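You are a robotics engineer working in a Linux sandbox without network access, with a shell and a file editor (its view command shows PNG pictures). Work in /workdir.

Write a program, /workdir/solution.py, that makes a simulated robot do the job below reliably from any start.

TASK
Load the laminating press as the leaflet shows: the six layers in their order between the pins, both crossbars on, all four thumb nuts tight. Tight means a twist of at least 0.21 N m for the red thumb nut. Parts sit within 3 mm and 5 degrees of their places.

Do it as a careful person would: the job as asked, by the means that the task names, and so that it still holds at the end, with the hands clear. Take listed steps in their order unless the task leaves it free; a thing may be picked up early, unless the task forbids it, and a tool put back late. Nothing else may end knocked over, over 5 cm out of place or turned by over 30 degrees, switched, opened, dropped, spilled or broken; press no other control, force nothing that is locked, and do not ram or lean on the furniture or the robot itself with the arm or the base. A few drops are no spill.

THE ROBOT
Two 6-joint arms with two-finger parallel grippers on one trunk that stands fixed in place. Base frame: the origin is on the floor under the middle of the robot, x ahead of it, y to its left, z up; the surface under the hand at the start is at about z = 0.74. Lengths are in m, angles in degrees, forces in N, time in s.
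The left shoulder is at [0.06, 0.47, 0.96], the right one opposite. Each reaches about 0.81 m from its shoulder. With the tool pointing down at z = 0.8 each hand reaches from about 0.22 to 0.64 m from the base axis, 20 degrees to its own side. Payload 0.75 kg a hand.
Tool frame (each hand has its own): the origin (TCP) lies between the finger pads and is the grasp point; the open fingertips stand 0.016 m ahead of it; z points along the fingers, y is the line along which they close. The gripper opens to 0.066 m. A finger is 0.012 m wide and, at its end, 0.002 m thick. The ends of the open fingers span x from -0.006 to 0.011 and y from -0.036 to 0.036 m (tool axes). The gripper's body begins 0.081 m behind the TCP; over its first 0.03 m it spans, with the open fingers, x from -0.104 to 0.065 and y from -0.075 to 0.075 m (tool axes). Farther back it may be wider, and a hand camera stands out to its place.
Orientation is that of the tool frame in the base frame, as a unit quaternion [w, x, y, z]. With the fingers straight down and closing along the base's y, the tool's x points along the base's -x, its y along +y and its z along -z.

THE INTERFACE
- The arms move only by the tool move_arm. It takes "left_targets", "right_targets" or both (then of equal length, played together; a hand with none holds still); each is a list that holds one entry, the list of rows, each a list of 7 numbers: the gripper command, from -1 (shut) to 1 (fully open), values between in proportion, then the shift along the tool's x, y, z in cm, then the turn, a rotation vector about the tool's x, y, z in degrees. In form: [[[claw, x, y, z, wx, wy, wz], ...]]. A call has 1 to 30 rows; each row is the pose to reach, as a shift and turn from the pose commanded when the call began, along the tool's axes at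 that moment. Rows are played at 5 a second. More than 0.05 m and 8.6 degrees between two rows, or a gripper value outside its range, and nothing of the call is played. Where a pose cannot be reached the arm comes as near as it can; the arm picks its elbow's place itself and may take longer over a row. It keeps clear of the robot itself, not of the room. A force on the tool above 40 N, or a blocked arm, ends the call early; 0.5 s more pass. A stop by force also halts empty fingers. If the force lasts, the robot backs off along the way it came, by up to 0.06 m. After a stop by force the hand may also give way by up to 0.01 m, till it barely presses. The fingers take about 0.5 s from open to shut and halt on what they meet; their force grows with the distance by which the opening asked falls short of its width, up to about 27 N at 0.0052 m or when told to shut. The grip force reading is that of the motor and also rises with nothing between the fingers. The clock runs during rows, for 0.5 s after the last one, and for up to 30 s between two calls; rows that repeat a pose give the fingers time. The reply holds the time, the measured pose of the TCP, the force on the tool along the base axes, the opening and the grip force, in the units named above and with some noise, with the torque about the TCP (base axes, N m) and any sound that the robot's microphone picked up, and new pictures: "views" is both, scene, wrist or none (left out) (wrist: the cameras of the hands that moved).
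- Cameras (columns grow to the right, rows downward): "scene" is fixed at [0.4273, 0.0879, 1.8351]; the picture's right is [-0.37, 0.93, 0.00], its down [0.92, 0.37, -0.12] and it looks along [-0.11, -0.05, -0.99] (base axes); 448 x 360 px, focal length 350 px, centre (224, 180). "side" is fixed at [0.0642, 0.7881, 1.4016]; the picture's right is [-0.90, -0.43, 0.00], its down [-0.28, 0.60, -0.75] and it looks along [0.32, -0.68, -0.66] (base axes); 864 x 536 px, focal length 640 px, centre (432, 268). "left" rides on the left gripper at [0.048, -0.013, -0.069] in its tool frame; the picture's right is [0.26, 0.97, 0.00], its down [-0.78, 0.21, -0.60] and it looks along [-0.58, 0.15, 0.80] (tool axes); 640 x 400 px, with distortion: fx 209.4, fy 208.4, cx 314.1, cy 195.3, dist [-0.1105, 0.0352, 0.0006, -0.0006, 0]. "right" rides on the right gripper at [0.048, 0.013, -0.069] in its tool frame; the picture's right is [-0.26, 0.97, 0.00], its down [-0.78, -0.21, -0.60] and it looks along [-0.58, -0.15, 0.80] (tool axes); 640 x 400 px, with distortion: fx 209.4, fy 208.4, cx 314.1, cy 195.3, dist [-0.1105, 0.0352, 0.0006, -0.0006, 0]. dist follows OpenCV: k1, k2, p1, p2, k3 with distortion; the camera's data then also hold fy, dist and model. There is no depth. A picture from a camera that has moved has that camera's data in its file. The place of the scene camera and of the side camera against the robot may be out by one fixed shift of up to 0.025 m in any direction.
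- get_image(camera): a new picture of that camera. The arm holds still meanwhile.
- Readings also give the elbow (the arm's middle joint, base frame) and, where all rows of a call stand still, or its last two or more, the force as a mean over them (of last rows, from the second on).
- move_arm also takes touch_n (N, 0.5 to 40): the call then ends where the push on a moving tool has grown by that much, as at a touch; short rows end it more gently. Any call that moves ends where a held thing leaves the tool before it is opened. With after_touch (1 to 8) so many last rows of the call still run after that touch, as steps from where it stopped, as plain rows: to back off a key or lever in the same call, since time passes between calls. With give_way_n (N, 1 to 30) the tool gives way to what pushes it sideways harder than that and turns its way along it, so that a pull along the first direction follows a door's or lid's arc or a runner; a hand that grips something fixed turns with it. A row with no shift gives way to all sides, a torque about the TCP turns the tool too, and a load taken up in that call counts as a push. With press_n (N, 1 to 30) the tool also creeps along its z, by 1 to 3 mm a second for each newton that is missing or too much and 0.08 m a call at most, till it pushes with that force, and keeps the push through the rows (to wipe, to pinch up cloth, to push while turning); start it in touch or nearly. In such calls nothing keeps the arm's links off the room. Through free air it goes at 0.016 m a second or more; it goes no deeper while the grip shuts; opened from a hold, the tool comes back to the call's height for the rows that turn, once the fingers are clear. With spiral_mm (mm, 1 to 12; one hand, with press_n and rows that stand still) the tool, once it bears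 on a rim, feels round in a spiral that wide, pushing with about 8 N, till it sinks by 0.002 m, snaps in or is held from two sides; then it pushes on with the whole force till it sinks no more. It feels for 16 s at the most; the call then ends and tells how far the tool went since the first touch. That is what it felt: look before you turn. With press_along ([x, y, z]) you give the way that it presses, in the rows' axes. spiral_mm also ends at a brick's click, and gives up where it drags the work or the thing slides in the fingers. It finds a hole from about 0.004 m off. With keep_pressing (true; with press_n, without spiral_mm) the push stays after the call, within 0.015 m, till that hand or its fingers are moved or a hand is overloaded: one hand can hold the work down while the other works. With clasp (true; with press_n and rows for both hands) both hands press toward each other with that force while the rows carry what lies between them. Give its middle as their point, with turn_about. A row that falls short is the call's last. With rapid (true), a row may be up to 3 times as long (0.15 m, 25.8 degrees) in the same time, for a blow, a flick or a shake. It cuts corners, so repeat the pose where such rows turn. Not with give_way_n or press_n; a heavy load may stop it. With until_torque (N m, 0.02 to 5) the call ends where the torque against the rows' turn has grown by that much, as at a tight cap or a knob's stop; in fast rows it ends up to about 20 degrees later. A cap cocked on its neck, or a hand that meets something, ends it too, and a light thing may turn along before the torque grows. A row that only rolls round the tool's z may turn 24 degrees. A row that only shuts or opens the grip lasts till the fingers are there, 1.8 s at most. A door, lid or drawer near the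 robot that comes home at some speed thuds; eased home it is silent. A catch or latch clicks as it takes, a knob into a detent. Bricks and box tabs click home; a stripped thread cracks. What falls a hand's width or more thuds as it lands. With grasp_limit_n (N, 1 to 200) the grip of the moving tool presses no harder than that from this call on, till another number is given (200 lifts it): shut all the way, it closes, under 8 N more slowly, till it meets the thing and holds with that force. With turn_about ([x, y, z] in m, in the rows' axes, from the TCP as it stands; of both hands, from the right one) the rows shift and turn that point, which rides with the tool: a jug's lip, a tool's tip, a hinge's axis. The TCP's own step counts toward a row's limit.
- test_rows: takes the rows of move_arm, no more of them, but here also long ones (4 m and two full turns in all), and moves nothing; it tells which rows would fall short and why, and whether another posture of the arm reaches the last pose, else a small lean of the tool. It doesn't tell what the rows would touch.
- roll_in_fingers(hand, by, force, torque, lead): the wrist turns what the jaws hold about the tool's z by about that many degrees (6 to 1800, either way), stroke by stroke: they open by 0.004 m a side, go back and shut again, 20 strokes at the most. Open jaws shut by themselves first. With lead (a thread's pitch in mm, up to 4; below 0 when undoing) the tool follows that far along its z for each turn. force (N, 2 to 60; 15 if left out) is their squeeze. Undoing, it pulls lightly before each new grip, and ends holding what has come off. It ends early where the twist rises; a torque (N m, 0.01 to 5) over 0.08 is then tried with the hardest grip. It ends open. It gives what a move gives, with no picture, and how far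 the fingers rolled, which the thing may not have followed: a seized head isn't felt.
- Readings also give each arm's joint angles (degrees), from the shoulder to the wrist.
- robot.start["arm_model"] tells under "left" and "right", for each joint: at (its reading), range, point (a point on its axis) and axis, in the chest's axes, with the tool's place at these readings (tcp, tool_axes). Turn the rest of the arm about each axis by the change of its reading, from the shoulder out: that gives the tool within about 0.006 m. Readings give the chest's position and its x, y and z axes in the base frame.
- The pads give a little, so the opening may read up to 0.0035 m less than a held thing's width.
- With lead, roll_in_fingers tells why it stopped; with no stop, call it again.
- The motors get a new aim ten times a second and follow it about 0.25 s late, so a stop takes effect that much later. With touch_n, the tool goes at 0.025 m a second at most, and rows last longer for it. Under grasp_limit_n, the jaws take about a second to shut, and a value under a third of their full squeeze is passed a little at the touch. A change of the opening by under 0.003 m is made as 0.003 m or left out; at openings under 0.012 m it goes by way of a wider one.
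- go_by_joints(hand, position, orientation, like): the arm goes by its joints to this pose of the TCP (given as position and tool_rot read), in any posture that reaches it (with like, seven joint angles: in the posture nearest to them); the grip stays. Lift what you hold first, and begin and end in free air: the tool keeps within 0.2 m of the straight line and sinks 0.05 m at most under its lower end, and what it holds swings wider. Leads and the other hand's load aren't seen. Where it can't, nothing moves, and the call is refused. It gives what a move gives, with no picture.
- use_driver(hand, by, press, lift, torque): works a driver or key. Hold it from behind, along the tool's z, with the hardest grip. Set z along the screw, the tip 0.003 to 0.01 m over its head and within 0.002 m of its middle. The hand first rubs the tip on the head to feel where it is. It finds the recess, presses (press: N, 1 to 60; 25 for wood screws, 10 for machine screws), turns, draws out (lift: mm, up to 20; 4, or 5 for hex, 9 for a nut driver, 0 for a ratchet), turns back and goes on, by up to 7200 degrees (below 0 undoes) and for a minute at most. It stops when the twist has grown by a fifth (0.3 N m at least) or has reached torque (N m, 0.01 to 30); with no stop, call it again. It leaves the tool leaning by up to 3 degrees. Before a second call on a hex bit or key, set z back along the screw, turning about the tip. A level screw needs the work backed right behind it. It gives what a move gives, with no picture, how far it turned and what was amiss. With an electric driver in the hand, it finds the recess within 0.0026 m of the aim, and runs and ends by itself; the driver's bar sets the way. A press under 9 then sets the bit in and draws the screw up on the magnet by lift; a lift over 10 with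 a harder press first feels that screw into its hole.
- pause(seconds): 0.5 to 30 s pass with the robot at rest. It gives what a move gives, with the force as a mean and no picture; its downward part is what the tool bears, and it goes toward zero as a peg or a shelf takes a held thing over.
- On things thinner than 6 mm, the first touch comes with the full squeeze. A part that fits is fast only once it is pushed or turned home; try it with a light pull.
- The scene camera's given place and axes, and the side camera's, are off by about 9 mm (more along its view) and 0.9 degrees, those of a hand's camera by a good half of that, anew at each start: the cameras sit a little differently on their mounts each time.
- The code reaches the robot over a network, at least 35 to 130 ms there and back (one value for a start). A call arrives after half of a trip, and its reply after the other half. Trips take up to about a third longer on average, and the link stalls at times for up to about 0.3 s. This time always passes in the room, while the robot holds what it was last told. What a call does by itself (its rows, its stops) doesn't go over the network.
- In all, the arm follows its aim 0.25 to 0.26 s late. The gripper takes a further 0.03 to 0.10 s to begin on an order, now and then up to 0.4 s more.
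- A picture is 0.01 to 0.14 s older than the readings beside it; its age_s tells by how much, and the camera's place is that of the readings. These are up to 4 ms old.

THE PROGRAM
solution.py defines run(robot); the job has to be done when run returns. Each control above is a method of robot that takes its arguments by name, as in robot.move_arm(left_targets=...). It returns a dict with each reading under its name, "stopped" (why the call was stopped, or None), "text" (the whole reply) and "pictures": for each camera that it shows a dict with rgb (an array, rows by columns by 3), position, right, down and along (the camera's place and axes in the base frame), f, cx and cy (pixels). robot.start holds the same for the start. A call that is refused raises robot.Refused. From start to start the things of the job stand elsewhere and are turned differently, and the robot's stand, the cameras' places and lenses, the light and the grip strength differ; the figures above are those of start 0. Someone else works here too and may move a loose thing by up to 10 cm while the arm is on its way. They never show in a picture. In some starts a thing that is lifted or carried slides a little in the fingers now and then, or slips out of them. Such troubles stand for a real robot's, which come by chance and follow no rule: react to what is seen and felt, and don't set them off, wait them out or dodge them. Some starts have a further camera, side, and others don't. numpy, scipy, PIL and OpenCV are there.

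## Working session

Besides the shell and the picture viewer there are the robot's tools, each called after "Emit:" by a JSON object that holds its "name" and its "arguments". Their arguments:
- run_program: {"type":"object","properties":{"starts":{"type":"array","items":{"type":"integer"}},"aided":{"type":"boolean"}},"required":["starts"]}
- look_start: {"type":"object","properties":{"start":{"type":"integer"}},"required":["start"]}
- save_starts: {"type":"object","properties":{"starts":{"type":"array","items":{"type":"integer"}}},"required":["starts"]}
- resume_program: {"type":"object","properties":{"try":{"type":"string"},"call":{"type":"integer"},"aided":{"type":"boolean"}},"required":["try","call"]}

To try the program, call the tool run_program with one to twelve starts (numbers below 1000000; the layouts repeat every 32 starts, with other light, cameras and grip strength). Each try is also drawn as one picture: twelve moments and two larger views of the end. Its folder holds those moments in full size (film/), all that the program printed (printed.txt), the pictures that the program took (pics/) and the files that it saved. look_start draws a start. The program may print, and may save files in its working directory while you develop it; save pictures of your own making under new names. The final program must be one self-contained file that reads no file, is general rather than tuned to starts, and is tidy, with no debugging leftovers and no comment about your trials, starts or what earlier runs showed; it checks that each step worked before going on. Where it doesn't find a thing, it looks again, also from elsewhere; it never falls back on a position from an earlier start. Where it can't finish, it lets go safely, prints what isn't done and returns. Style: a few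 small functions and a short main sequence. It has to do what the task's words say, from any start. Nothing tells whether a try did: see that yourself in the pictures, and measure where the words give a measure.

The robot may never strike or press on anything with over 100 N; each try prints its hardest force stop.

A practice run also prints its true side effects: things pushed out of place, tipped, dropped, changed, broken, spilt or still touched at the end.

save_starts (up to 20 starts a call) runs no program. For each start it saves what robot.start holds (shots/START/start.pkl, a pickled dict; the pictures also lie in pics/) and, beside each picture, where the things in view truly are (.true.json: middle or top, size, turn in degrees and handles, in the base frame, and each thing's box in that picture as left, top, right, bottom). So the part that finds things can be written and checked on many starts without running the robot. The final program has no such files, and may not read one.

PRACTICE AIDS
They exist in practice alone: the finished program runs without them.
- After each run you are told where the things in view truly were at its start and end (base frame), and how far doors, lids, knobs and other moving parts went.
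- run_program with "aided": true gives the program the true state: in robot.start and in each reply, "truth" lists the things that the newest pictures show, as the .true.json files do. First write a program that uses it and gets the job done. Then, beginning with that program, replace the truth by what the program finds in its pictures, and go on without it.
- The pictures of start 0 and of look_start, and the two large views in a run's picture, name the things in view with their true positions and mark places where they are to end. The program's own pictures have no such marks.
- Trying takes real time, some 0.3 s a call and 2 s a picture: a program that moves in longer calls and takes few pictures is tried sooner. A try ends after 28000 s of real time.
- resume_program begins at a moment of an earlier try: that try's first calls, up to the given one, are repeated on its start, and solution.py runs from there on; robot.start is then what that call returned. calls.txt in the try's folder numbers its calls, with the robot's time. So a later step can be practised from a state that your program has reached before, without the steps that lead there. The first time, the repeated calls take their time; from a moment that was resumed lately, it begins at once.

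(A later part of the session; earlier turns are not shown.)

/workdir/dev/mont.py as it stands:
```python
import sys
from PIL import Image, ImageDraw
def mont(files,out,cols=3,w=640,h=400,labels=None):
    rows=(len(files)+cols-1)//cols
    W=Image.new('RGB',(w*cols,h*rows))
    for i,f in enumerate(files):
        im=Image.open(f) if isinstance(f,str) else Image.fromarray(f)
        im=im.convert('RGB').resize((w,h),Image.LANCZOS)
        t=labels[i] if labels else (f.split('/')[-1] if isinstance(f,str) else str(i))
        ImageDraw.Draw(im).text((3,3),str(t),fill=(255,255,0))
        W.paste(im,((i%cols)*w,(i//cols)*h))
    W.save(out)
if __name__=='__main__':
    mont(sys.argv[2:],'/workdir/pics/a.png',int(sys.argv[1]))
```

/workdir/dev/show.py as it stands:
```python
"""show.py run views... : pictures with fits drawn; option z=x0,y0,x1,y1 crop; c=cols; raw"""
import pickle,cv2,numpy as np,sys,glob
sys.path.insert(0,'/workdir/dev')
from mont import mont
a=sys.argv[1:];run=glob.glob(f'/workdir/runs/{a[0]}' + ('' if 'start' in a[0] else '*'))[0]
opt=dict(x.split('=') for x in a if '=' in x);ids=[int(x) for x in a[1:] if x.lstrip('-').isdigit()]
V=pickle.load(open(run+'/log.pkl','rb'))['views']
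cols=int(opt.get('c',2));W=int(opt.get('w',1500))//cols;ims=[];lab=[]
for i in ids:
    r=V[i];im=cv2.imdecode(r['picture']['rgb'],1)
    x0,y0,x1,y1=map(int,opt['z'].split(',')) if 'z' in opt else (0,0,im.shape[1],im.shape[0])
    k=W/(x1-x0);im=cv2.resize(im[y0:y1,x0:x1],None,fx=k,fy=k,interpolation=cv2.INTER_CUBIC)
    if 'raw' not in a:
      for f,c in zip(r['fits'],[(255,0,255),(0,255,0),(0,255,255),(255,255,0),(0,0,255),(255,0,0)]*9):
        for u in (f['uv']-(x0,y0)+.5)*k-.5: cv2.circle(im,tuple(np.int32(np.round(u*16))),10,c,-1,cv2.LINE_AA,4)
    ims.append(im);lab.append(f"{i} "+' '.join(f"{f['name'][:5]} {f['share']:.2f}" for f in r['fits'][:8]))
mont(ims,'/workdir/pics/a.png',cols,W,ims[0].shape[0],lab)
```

```bash
cd /workdir && grep -v -E 'calib|  (bed|watch|measure|near|at|entered) ' runs/013*/trace.txt | cut -c1-200
```

```text
7 v0: scene bed <0.3800 0.0279 0.7843 y8.2 t0.0> 0.7448 0.9304
7 v0: scene cork pad <0.4650 -0.3080 0.7590 y75.0 t0.0> 0.7373
7 v0: scene green backing strip <0.3030 -0.2660 0.7560 y75.0 t0.0> 0.2382
7 v0: scene plywood core <0.3270 0.3280 0.7690 y150.0 t0.0> 0.752
7 v0: scene white laminate strip <0.3060 0.3520 0.7560 y96.0 t0.0> 0.4379
7 v0: scene cork pad <0.4680 0.3730 0.7590 y96.0 t0.0> 0.7158
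7 v0: scene black caul <0.3180 -0.2690 0.7720 y102.0 t0.0> 0.5262
7 v0: scene crossbar <0.5690 -0.0540 0.7580 y90.0 t0.0> 0.5406
7 v0: scene crossbar <0.5600 0.1140 0.7580 y93.0 t0.0> 0.4474
7 v0: scene thumb nut <0.4830 -0.1070 0.7580 y0.0 t0.0> 0.9027
7 v0: scene thumb nut <0.6300 0.2740 0.7580 y0.0 t0.0> 0.8906
7 v0: scene thumb nut <0.5280 0.2290 0.7580 y0.0 t0.0> 0.8444
7 v0: scene thumb nut <0.5910 -0.2660 0.7580 y0.0 t0.0> 0.8358
20 v6: bias [0.80 0.25 -0.34 -0.90 -1.62 2.47] [0.0299 -0.0135 0.0001] [0.0002 -0.0002 -0. -0.15 -0.0894 -0.0792]
36 v12: bias [-0.44 -0.15 0.12 -0.53 0.30 1.33] [0.0292 -0.0134 -0.002] [-0.0001 0.0003 -0.0001 0.24 0.0705 0.0611]
41 v13: PLAN cork pad left 0.3836 0.5175 0.1467 <-0.0030 0.0000 0.0100 y-0.0 t0.0> None
58 v18:   depth 6.751
59 v18:   low [0.67 0.46 -2.53 -0.10 0.28 0.0097]
64 v19: SEATED cork pad [0.75 0.0404 -1.19 1.31 0.74 0.29] 0.9695 [([0.346, 0.045, 0.772], 9.0, 0)]
78 v21: DRAGGED left [-0.0078 -0.029 0.] <0.3801 0.0282 0.7703 y8.1 t0.1> <0.3790 0.0145 0.7709 y4.7 t0.1> 0.5761
82 v22: scene bed <0.3788 0.0145 0.7700 y4.7 t0.0> 0.4584 0.9231
82 v22: scene green backing strip <0.3030 -0.2660 0.7560 y75.0 t0.0> 0.2367
82 v22: scene white laminate strip <0.3060 0.3520 0.7560 y96.0 t0.0> 0.4372
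82 v22: scene crossbar <0.5600 0.1140 0.7580 y93.0 t0.0> 0.4719
82 v22: scene thumb nut <0.5280 0.2290 0.7580 y0.0 t0.0> 0.8498
97 v24: DRAGGED right [-0.0085 -0.0085 0.] <0.3788 0.0145 0.7705 y4.7 t0.0> <0.3736 0.0074 0.7709 y6.0 t0.0> 0.5672
101 v25: scene bed <0.3732 0.0076 0.7708 y5.9 t0.0> 0.465 0.9328
101 v25: scene green backing strip <0.3030 -0.2660 0.7560 y75.0 t0.0> 0.234
101 v25: scene white laminate strip <0.3060 0.3520 0.7560 y96.0 t0.0> 0.4407
101 v25: scene crossbar <0.5600 0.1140 0.7580 y93.0 t0.0> 0.4414
103 v26: PLAN green backing strip right 0.3053 0.5671 0 None black caul
105 v27: ASIDE black caul <0.3600 -0.4680 0.7580 y0.0 t0.0> 0.1177
124 v31: PLAN green backing strip right 0.3059 0.5671 0.06013 <0.0030 0.0000 0.0130 y180.0 t0.0> None
141 v36:   depth 8.457
142 v36:   low [-0.12 0.46 -3.30 -0.25 -0.0681 0.0678]
147 v37: SEATED green backing strip [0.055 0.20 -1.52 -0.42 -0.49 -0.21] 0.9626 [([0.34, 0.023, 0.776], -173.0, 0)]
152 v38: PLAN plywood core left 0.2712 0.5311 0.007794 <-0.0030 0.0000 0.0060 y-0.0 t0.0> None
171 v43:   depth 1.76
176 v45:   depth 1.057
180 v47:   depth 9.266
181 v47:   low [0.85 0.22 -1.28 -0.17 -0.0083 0.20]
186 v48: SEATED plywood core [1.43 0.65 -5.12 8.98 0.77 0.0855] 0.8835 [([0.34, 0.024, 0.784], -173.0, 0)]
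Traceback (most recent call last):
  File "solution.py", line 1194, in run
    _run(Spy(robot))
    ~~~~^^^^^^^^^^^^
  File "solution.py", line 1118, in run
    load_part(bench, name, seats)
    ~~~~~~~~~^^^^^^^^^^^^^^^^^^^^
  File "solution.py", line 1086, in load_part
    return put_in(bench, arm, seat)
  File "solution.py", line 1040, in put_in
    check_seat(bench, arm, part, seat)
    ~~~~~~~~~~^^^^^^^^^^^^^^^^^^^^^^^^
  File "solution.py", line 1052, in check_seat
    raise Trouble(f"the {part.name} does not lie in its place")
<run_path>.Trouble: the plywood core does not lie in its place

186 v48: cpu 36.04
```

```bash
cd /workdir && awk '$1>=150 && $1<190' runs/013*/trace.txt | cut -c1-150; python3 dev/show.py 013 41 42 43 48 z=120,0,520,300
```

```text
152 v38:   measure plywood core <0.3290 0.3280 0.7690 y150.0 t0.0> 0.5728 <0.3289 0.3284 0.7712 y149.2 t0.5> 1
152 v38: PLAN plywood core left 0.2712 0.5311 0.007794 <-0.0030 0.0000 0.0060 y-0.0 t0.0> None
155 v39:   near [0.38 0.11 -0.27 0.28 0.0336 -0.0336] 1 [([0.292, 0.344, 0.763], 150.0, 0)]
158 v39:   at [-1.04 0.86 -0.44 -0.13 0.0279 0.0337]
163 v40:   watch [-0.0278 -0.40 -0.29 -0.80 -0.0718 0.24] 0.9719 0.049
165 v41:   watch [0.31 -0.0767 0.24 1.00 0.13 -0.0373] 0.9879 0.049
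165 v41:   bed [0.20 0.0409 -0.0865 -0.36 -0.15 -0.0239] 0.8234
167 v42:   watch [0.19 -0.0375 0.12 0.15 -0.0632 0.0506] 0.9832 0.049
167 v42:   bed [-0.11 0.52 0.0134 -0.31 0.0746 0.0271] 0.7265
170 v42:   entered [-0.58 -0.95 -5.79 0.27 -0.23 -0.0631]
171 v43:   watch [0.0538 -0.0588 0.23 0.21 -0.0896 -0.0823] 0.9733 0.0494
171 v43:   depth 1.76
173 v44:   watch [0.0482 0.018 0.11 0.44 0.0272 -0.0365] 0.9805 0.0494
173 v44:   bed [0.0215 -0.27 -0.0805 -0.26 0.0972 0.22] 0.6941
175 v44:   entered [-0.41 -0.36 -6.64 0.46 -0.15 0.12]
176 v45:   watch [0.0427 -0.0014 -0.11 -0.47 0.0969 0.0172] 0.9939 0.0494
176 v45:   depth 1.057
178 v46:   watch [-0.11 -0.0171 0.15 0.63 -0.0193 -0.012] 0.9798 0.0494
178 v46:   bed [-0.20 0.33 -0.28 -0.18 0.0644 -0.14] 0.732
179 v46:   entered [-0.31 -0.36 1.48 -0.0242 -0.0506 0.0334]
180 v47:   watch [0.19 0.0322 -0.0605 -0.27 0.11 -0.0232] 0.974 0.0494
180 v47:   depth 9.266
181 v47:   low [0.85 0.22 -1.28 -0.17 -0.0083 0.20]
186 v48:   bed [0.47 -0.65 -0.16 -0.0964 0.0551 -0.0038] 0.8216
186 v48: SEATED plywood core [1.43 0.65 -5.12 8.98 0.77 0.0855] 0.8835 [([0.34, 0.024, 0.784], -173.0, 0)]
186 v48: cpu 36.04
```

View /workdir/pics/a.png

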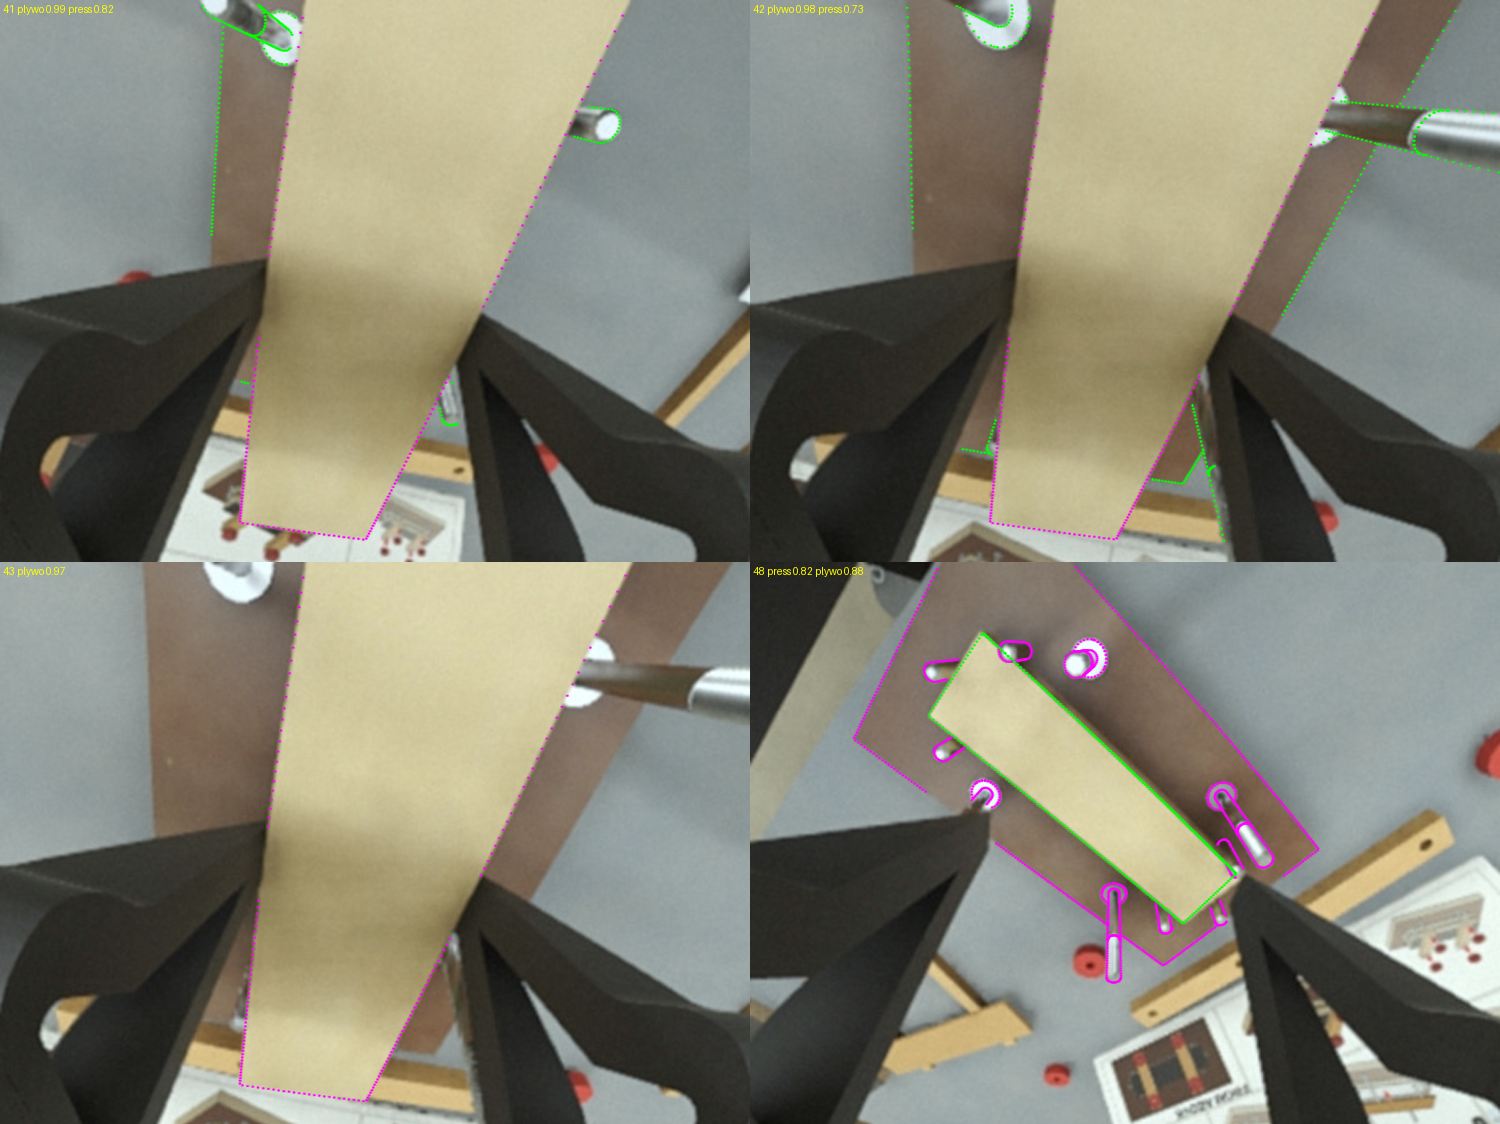

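```bash
cd /workdir && wc -l src/*.py
```

```text
   82 src/dbg.py
  167 src/p1_geometry.py
  169 src/p2_vision.py
  248 src/p3_arm.py
  114 src/p4_bench.py
  139 src/p5_plans.py
  253 src/p6_handling.py
   30 src/p9_main.py
 1202 total
```

```bash
cd /workdir && cat src/p1_geometry.py src/p2_vision.py
```

```text
"""Loads the laminating press: six layers, two crossbars, four thumb nuts.

The scene camera tells roughly where things are. Each hand's camera is calibrated on its own
fingers and on the press bed, and then measures parts by fitting their edges. Lengths are in
metres and angles in degrees. A pose is a 4 x 4 matrix; a thing's origin is the middle of its top
face, with x along its length.
"""
import itertools

import cv2
import numpy as np
from numpy.linalg import inv, norm
from scipy.optimize import least_squares
from scipy.spatial import ConvexHull
from scipy.spatial.transform import Rotation


class Trouble(Exception):
    """A step did not work."""


# ---------------------------------------------------------------- poses and solids

def shift(x=0.0, y=0.0, z=0.0):
    pose = np.eye(4)
    pose[:3, 3] = x, y, z
    return pose


def turn(x=0.0, y=0.0, z=0.0):
    pose = np.eye(4)
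    pose[:3, :3] = cv2.Rodrigues(np.radians([x, y, z]))[0]
    return pose


def turn_of(pose):
    return Rotation.from_matrix(pose[:3, :3]).as_rotvec(degrees=True)


def yaw_of(pose):
    return np.degrees(np.arctan2(pose[1, 0], pose[0, 0]))


def tilt_of(pose):
    return np.degrees(np.arccos(min(1.0, abs(pose[2, 2]))))


def level(pose, z):
    return shift(pose[0, 3], pose[1, 3], z) @ turn(z=yaw_of(pose))


def nudge(pose, step):
    """The pose after a shift and a turn (six numbers) along its own axes."""
    return pose @ shift(*step[:3]) @ turn(*step[3:])


def gap(pose, other):
    """The nudge that leads from one pose to the other."""
    between = inv(pose) @ other
    return np.r_[between[:3, 3], turn_of(between)]


def apply(pose, points):
    return np.asarray(points, float) @ pose[:3, :3].T + pose[:3, 3]


def wrap(angle, period=360):
    return (angle + period / 2) % period - period / 2


class Solid:
    """A convex piece: its planes, and points spaced along its edges."""

    def __init__(self, corners, spacing=0.002):
        self.corners = corners = np.asarray(corners, float)
        hull = ConvexHull(corners)
        normals = hull.equations[:, :3]
        self.planes = np.unique(hull.equations.round(7), axis=0)
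        rows = []
        for face, neighbours in enumerate(hull.neighbors):
            for k, other in enumerate(neighbours):
                if other > face and normals[face] @ normals[other] < 0.999:
                    a, b = corners[np.delete(hull.simplices[face], k)]
                    n = max(1, int(norm(b - a) / spacing))
                    rows += [(a + (b - a) * (i + 0.5) / n, (b - a) / n, normals[face], normals[other])
                             for i in range(n)]
        self.edges = np.array(rows).transpose(1, 0, 2)

    def outline(self, eye):
        """Points and directions of the silhouette and of the sharp edges that face the eye."""
        points, steps, first, second = self.edges
        a, b = ((eye - points) * first).sum(1), ((eye - points) * second).sum(1)
        seen = (a * b < 0) | ((np.minimum(a, b) > 0) & ((first * second).sum(1) < 0.3))
        return np.stack([points[seen], steps[seen]])

    def hides(self, eye, points, grown=-1e-4):
        a = self.planes[:, :3] @ eye + self.planes[:, 3] - grown
        b = points @ self.planes[:, :3].T + self.planes[:, 3] - grown
        crossing = a / (a - b + 1e-15)
        entry, leaving = np.where(a > 0, crossing, 0).max(-1), np.where(b > 0, crossing, 1).min(-1)
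        return ~((a > 0) & (b > 0)).any(-1) & (entry < leaving)

    def distance(self, points):
        return (points @ self.planes[:, :3].T + self.planes[:, 3]).max(-1)


def slab(length, width, thickness):
    return Solid(list(itertools.product((-length / 2, length / 2), (-width / 2, width / 2), (-thickness, 0))))


def post(x, y, *rings):
    """A round upright piece, given as rings of (height, radius)."""
    angles = np.radians(np.arange(0, 360, 12))
    return Solid([(x + r * np.cos(a), y + r * np.sin(a), z) for z, r in rings for a in angles])


# ---------------------------------------------------------------- the things of the job

TABLE = 0.74
BED_TOP = TABLE + 0.0305
STUD_TOP, PIN_TOP, POST_RADIUS = 0.089, 0.040, 0.004
STUDS = [(x, y) for x in (-0.055, 0.055) for y in (-0.05, 0.05)]
PINS = [(side * x, y) for side in (-1, 1) for x, y in ((0.083, -0.0296), (0.1046, 0), (0.083, 0.0296))]


def bed_solids():
    solids, r = [slab(0.2694, 0.1494, 0.0265)], POST_RADIUS
    for x, y in STUDS:
        solids += [post(x, y, (0.001, 0.009), (0.00105, 0.009)), post(x, y, (0, r), (0.055, r)),
                   post(x, y, (0.055, r), (STUD_TOP - 0.001, r), (STUD_TOP, r - 0.001))]
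    return solids + [post(x, y, (0, r), (PIN_TOP - 0.002, r), (PIN_TOP, r - 0.002)) for x, y in PINS]


class Thing:
    """A part. Its guides are the pins or studs of the bed, whose height is given."""

    def __init__(self, name, colour, size, solids=None, holes=(), guides=STUD_TOP):
        self.name, self.colour, self.size, self.guides = name, colour, np.array(size), guides
        self.solids = (solids or [slab(*size)]) + [post(x, 0, (0, r), (5e-5, r)) for x, r in holes]
        self.round, self.thin = size[0] == size[1], size[2] < 0.006
        self.face = np.array(list(itertools.product(*(np.linspace(-s / 2, s / 2, int(s / 0.004)) for s in size[:2]), [0])))
        if self.round:
            self.face = self.face[norm(self.face, axis=1) < size[0] / 2]
        self.surface = np.vstack([self.face] + [solid.edges[0] for solid in self.solids])
        self.pose = self.seat = None


def layer(name, colour, thickness):
    return Thing(name, colour, (0.2, 0.05, thickness), guides=PIN_TOP)


def crossbar():
    return Thing("crossbar", "tan", (0.136, 0.028, 0.018), holes=[(-0.05, 0.0045), (0.05, 0.0045)])


def thumb_nut():
    return Thing("thumb nut", "red", (0.032, 0.032, 0.018), [post(0, 0, (-0.012, 0.0159), (0, 0.0159))], [(0, 0.0042)])


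def press_bed():
    return Thing("press bed", "brown", (0.27, 0.15, BED_TOP - TABLE), bed_solids())


def leaflet():
    return Thing("leaflet", "white", (0.42, 0.297, 0.002))


# ---------------------------------------------------------------- seeing

# Brightness, redness and blueness against the table's (as logarithms), how much they vary,
# and how much glare of the lamps may lie on them.
COLOURS = {
    "table": ((-0.04, 0.0, 0.0), (0.12, 0.03, 0.035), 0),
    "floor": ((-0.15, 0.06, -0.19), (0.17, 0.03, 0.05), 0),
    "robot": ((-1.05, 0.02, 0.0), (0.25, 0.05, 0.06), 0),
    "black": ((-0.55, 0.05, -0.035), (0.11, 0.03, 0.035), 0.25),
    "white": ((0.38, 0.0, 0.0), (0.09, 0.035, 0.05), 0),
    "green": ((-0.15, -0.20, -0.22), (0.20, 0.05, 0.05), 0.4),
    "plywood": ((0.25, 0.11, -0.23), (0.11, 0.035, 0.05), 0),
    "tan": ((0.03, 0.22, -0.42), (0.17, 0.04, 0.06), 0.2),
    "brown": ((-0.55, 0.29, -0.23), (0.16, 0.05, 0.055), 0.35),
    "red": ((-0.65, 0.85, -0.10), (0.30, 0.18, 0.10), 0.25),
}


def with_glare(colour, glare):
    green, red, blue = np.log(np.exp(2.2 * (colour[0] + np.r_[0, colour[1:]])) + glare * np.array([1, 1.1, 0.92])) / 2.2
    return np.float32([green, red - green, blue - green])


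def sample(image, pixels):
    flat = np.asarray(pixels, np.float32).reshape(len(pixels), -1, 2)
    values = cv2.remap(image, flat, None, cv2.INTER_CUBIC, borderMode=cv2.BORDER_REPLICATE)
    return values.reshape(*pixels.shape[:-1], 3)


def floor_grid(centre, half, z, cell):
    xs, ys = (np.arange(c - h, c + h, cell) for c, h in zip(centre, half))
    return np.stack(np.meshgrid(xs, ys, [z], indexing="ij"), -1)[:, :, 0]


def footprint(thing, yaw, cell, margin=0.0):
    """The thing's outline, turned and grown, as a mask on a floor grid."""
    n = int((norm(thing.size[:2] / 2 + margin) + 0.012) / cell)
    x, y = np.mgrid[-n:n + 1, -n:n + 1] * cell
    c, s = np.cos(np.radians(yaw)), np.sin(np.radians(yaw))
    if thing.round:
        return np.hypot(x, y) - thing.size[0] / 2 - margin
    return np.maximum(abs(c * x + s * y) - thing.size[0] / 2, abs(c * y - s * x) - thing.size[1] / 2) - margin


def correlate(image, mask, border=cv2.BORDER_CONSTANT):
    return cv2.filter2D(np.float32(image), -1, np.float32(mask), borderType=border)


class View:
    """A picture, the pose of its camera, and the solids (pose, solid) that block its sight."""

    def __init__(self, picture, pose, table_colour=0.0, blinds=()):
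        self.picture, self.pose, self.table_colour, self.blinds = picture, pose, table_colour, list(blinds)
        self.rgb = cv2.GaussianBlur(np.float32(picture["rgb"]), (0, 0), 0.5)
        self.contrast = self.rgb @ np.float32([[0.33, 0.34, 0.33], [1, -1, 0], [0.4, 0.4, -0.8]]).T

    def project(self, points):
        lens, local = self.picture, apply(inv(self.pose), points)
        x, y = np.moveaxis(local[..., :2] / np.maximum(local[..., 2:], 1e-3), -1, 0)
        k1, k2, p1, p2, k3 = lens.get("dist", np.zeros(5))
        r2 = x * x + y * y
        radial = 1 + r2 * (k1 + r2 * (k2 + r2 * k3))
        u = x * radial + 2 * p1 * x * y + p2 * (r2 + 2 * x * x)
        v = y * radial + 2 * p2 * x * y + p1 * (r2 + 2 * y * y)
        return np.stack([lens["f"] * u + lens["cx"], lens.get("fy", lens["f"]) * v + lens["cy"]], -1)

    def sees(self, points, others=()):
        """Which of the points lie in the picture, with neither a blind nor another thing before them."""
        pixels = self.project(points)
        seen = (pixels > 2).all(-1) & (pixels < np.array(self.rgb.shape[1::-1]) - 3).all(-1)
        for pose, solid in self.blinds + [(other.pose, other.solids[0]) for other in others]:
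            back = inv(pose)
            seen[seen] = ~solid.hides(apply(back, self.pose[:3, 3]), apply(back, points[seen]), 0.001)
        return seen

    def colours(self, points):
        red, green, blue = np.moveaxis(np.log(np.maximum(sample(self.rgb, self.project(points)), 4)), -1, 0)
        return np.stack([green, red - green, blue - green], -1) - np.float32(self.table_colour)

    def materials(self, points):
        """For each material, how likely it is that the picture shows it at these points."""
        colours = self.colours(points)
        odds = {}
        for name, (colour, spread, glare) in COLOURS.items():
            shades = [with_glare(colour, glare * share) for share in ((0, 0.3, 0.6, 1) if glare else (0,))]
            misses = [np.square(colours - shade) @ np.float32(spread) ** -2 for shade in shades]
            odds[name] = (1 + np.min(misses, 0) / 6) ** -5
        total = sum(odds.values()) + 0.002
        return {name: odd / total for name, odd in odds.items()}

    def balance(self, centre):
        """Takes the commonest greyish colour round a place as that of the table."""
        points = floor_grid(centre, (0.2, 0.35), TABLE, 0.005)
        colours = (self.colours(points) + self.table_colour)[self.sees(points)]
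        colours = colours[(abs(colours[:, 1:]) < 0.2).all(1)]
        mode = np.median(colours, 0)
        for _ in range(10):
            mode = np.average(colours, 0, np.exp(-(((colours - mode) / (0.25, 0.05, 0.05)) ** 2).sum(1)))
        self.table_colour = mode

    def search(self, thing, centre, half, z, cell=0.002, covers=(), taken=()):
        """The level pose in an area at which the thing's outline best fits its colour, and a score."""
        points = floor_grid(centre, np.add(half, thing.size[0] / 2 + 0.01), z, cell)
        seen, materials = self.sees(points), self.materials(points)
        own = materials[thing.colour] * seen
        for other in taken:
            own *= ~(abs(apply(inv(other.pose), points)[..., :2]) < other.size[:2] / 2 + 0.003).all(-1)
        foreign = (1 - own - 0.9 * sum(materials[name] for name in covers)) * seen
        allowed = (abs(points[..., :2] - centre[:2]) <= half).all(-1)
        best = (-np.inf, None)
        for yaw in [0] if thing.round else range(0, 180, 3):
            outline = footprint(thing, yaw, cell)
            inside, rim = outline < 0, (outline > 0.001) & (outline < 0.009)
            score = correlate(own - foreign, inside / inside.sum()) - correlate(own, rim / rim.sum())
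            at = np.unravel_index(np.where(allowed, score, -9).argmax(), score.shape)
            if score[at] > best[0]:
                best = score[at], shift(*points[at]) @ turn(z=yaw)
        return best[::-1]

    def edges_near(self, points, steps, reach):
        """For each point of an outline the picture's edge within reach: its pixel, normal and weight."""
        pixels = self.project(points)
        along = self.project(points + steps / 2) - self.project(points - steps / 2)
        length = norm(along, axis=1) + 1e-9
        along /= length[:, None]
        normal = along[:, ::-1] * (1, -1)
        offsets = np.arange(-reach - 1, reach + 1.1, 0.5)
        line = pixels[:, None] + offsets[:, None] * normal[:, None]
        profile = sum(sample(self.contrast, line + side * along[:, None]) for side in (-1, 0, 1)) / 3
        slope, offsets = norm(profile[:, 2:] - profile[:, :-2], axis=2), offsets[2:-2]
        before, here, after = slope[:, :-2], slope[:, 1:-1], slope[:, 2:]
        merit = np.sqrt(here) * (here >= before) * (here > after) * np.exp(-(offsets / reach) ** 2)
        peak = np.arange(len(points)), merit.argmax(1)
        fine = 0.25 * (before - after)[peak] / ((before - 2 * here + after)[peak] - 1e-9)
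        found = pixels + (offsets[peak[1]] + np.clip(fine, -0.25, 0.25))[:, None] * normal
        return found, normal, np.clip((here[peak] - 3) / 8, 0, 1) * (merit[peak] > 0), np.minimum(length / 3, 1)

    def outline(self, thing, pose, others):
        eye = apply(inv(pose), self.pose[:3, 3])
        points, steps = np.concatenate([solid.outline(eye) for solid in thing.solids], 1)
        seen = self.sees(apply(pose, points), others)
        for solid in thing.solids:
            seen[seen] = ~solid.hides(eye, points[seen])
        return points[seen], steps[seen]

    def fit_outline(self, outline, pose, expected, spread, reaches):
        """Draws outline(pose) onto the picture's edges. Gives the pose and the share that lies on edges."""
        prior, small = np.diag(1 / np.square(spread)), np.repeat([1e-6, 1e-3], 3)
        for reach in reaches:
            points, steps = outline(pose)
            if len(points) < 10:
                return pose, 0.0
            found, normal, strength, length = self.edges_near(apply(pose, points), steps @ pose[:3, :3].T, reach)
            across = lambda at: (self.project(apply(at, points)) * normal).sum(1)
            rates = (np.array([across(nudge(pose, step)) for step in np.diag(small)]) - across(pose)).T / small
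            for _ in range(4):
                miss = (found * normal).sum(1) - across(pose)
                weighted = rates.T * (strength * length / (1 + (miss / (0.4 * reach)) ** 2) ** 2 * (2 / reach) ** 2)
                self.certainty = weighted @ rates + prior
                pose = nudge(pose, np.linalg.solve(self.certainty, weighted @ miss + prior @ gap(pose, expected)))
        return pose, np.average((strength > 0.2) & (abs(miss) < 0.9), weights=length)

    def fit(self, thing, expected, spread, others=(), starts=(), reaches=(8, 5, 3, 2, 2)):
        """The thing's pose by its edges, tried from the expected pose and from further starts."""
        fits = [self.fit_outline(lambda at: self.outline(thing, at, others), start, expected, spread, reaches)
                for start in [expected, *starts]]
        return max(fits, key=lambda fit: fit[1])
```

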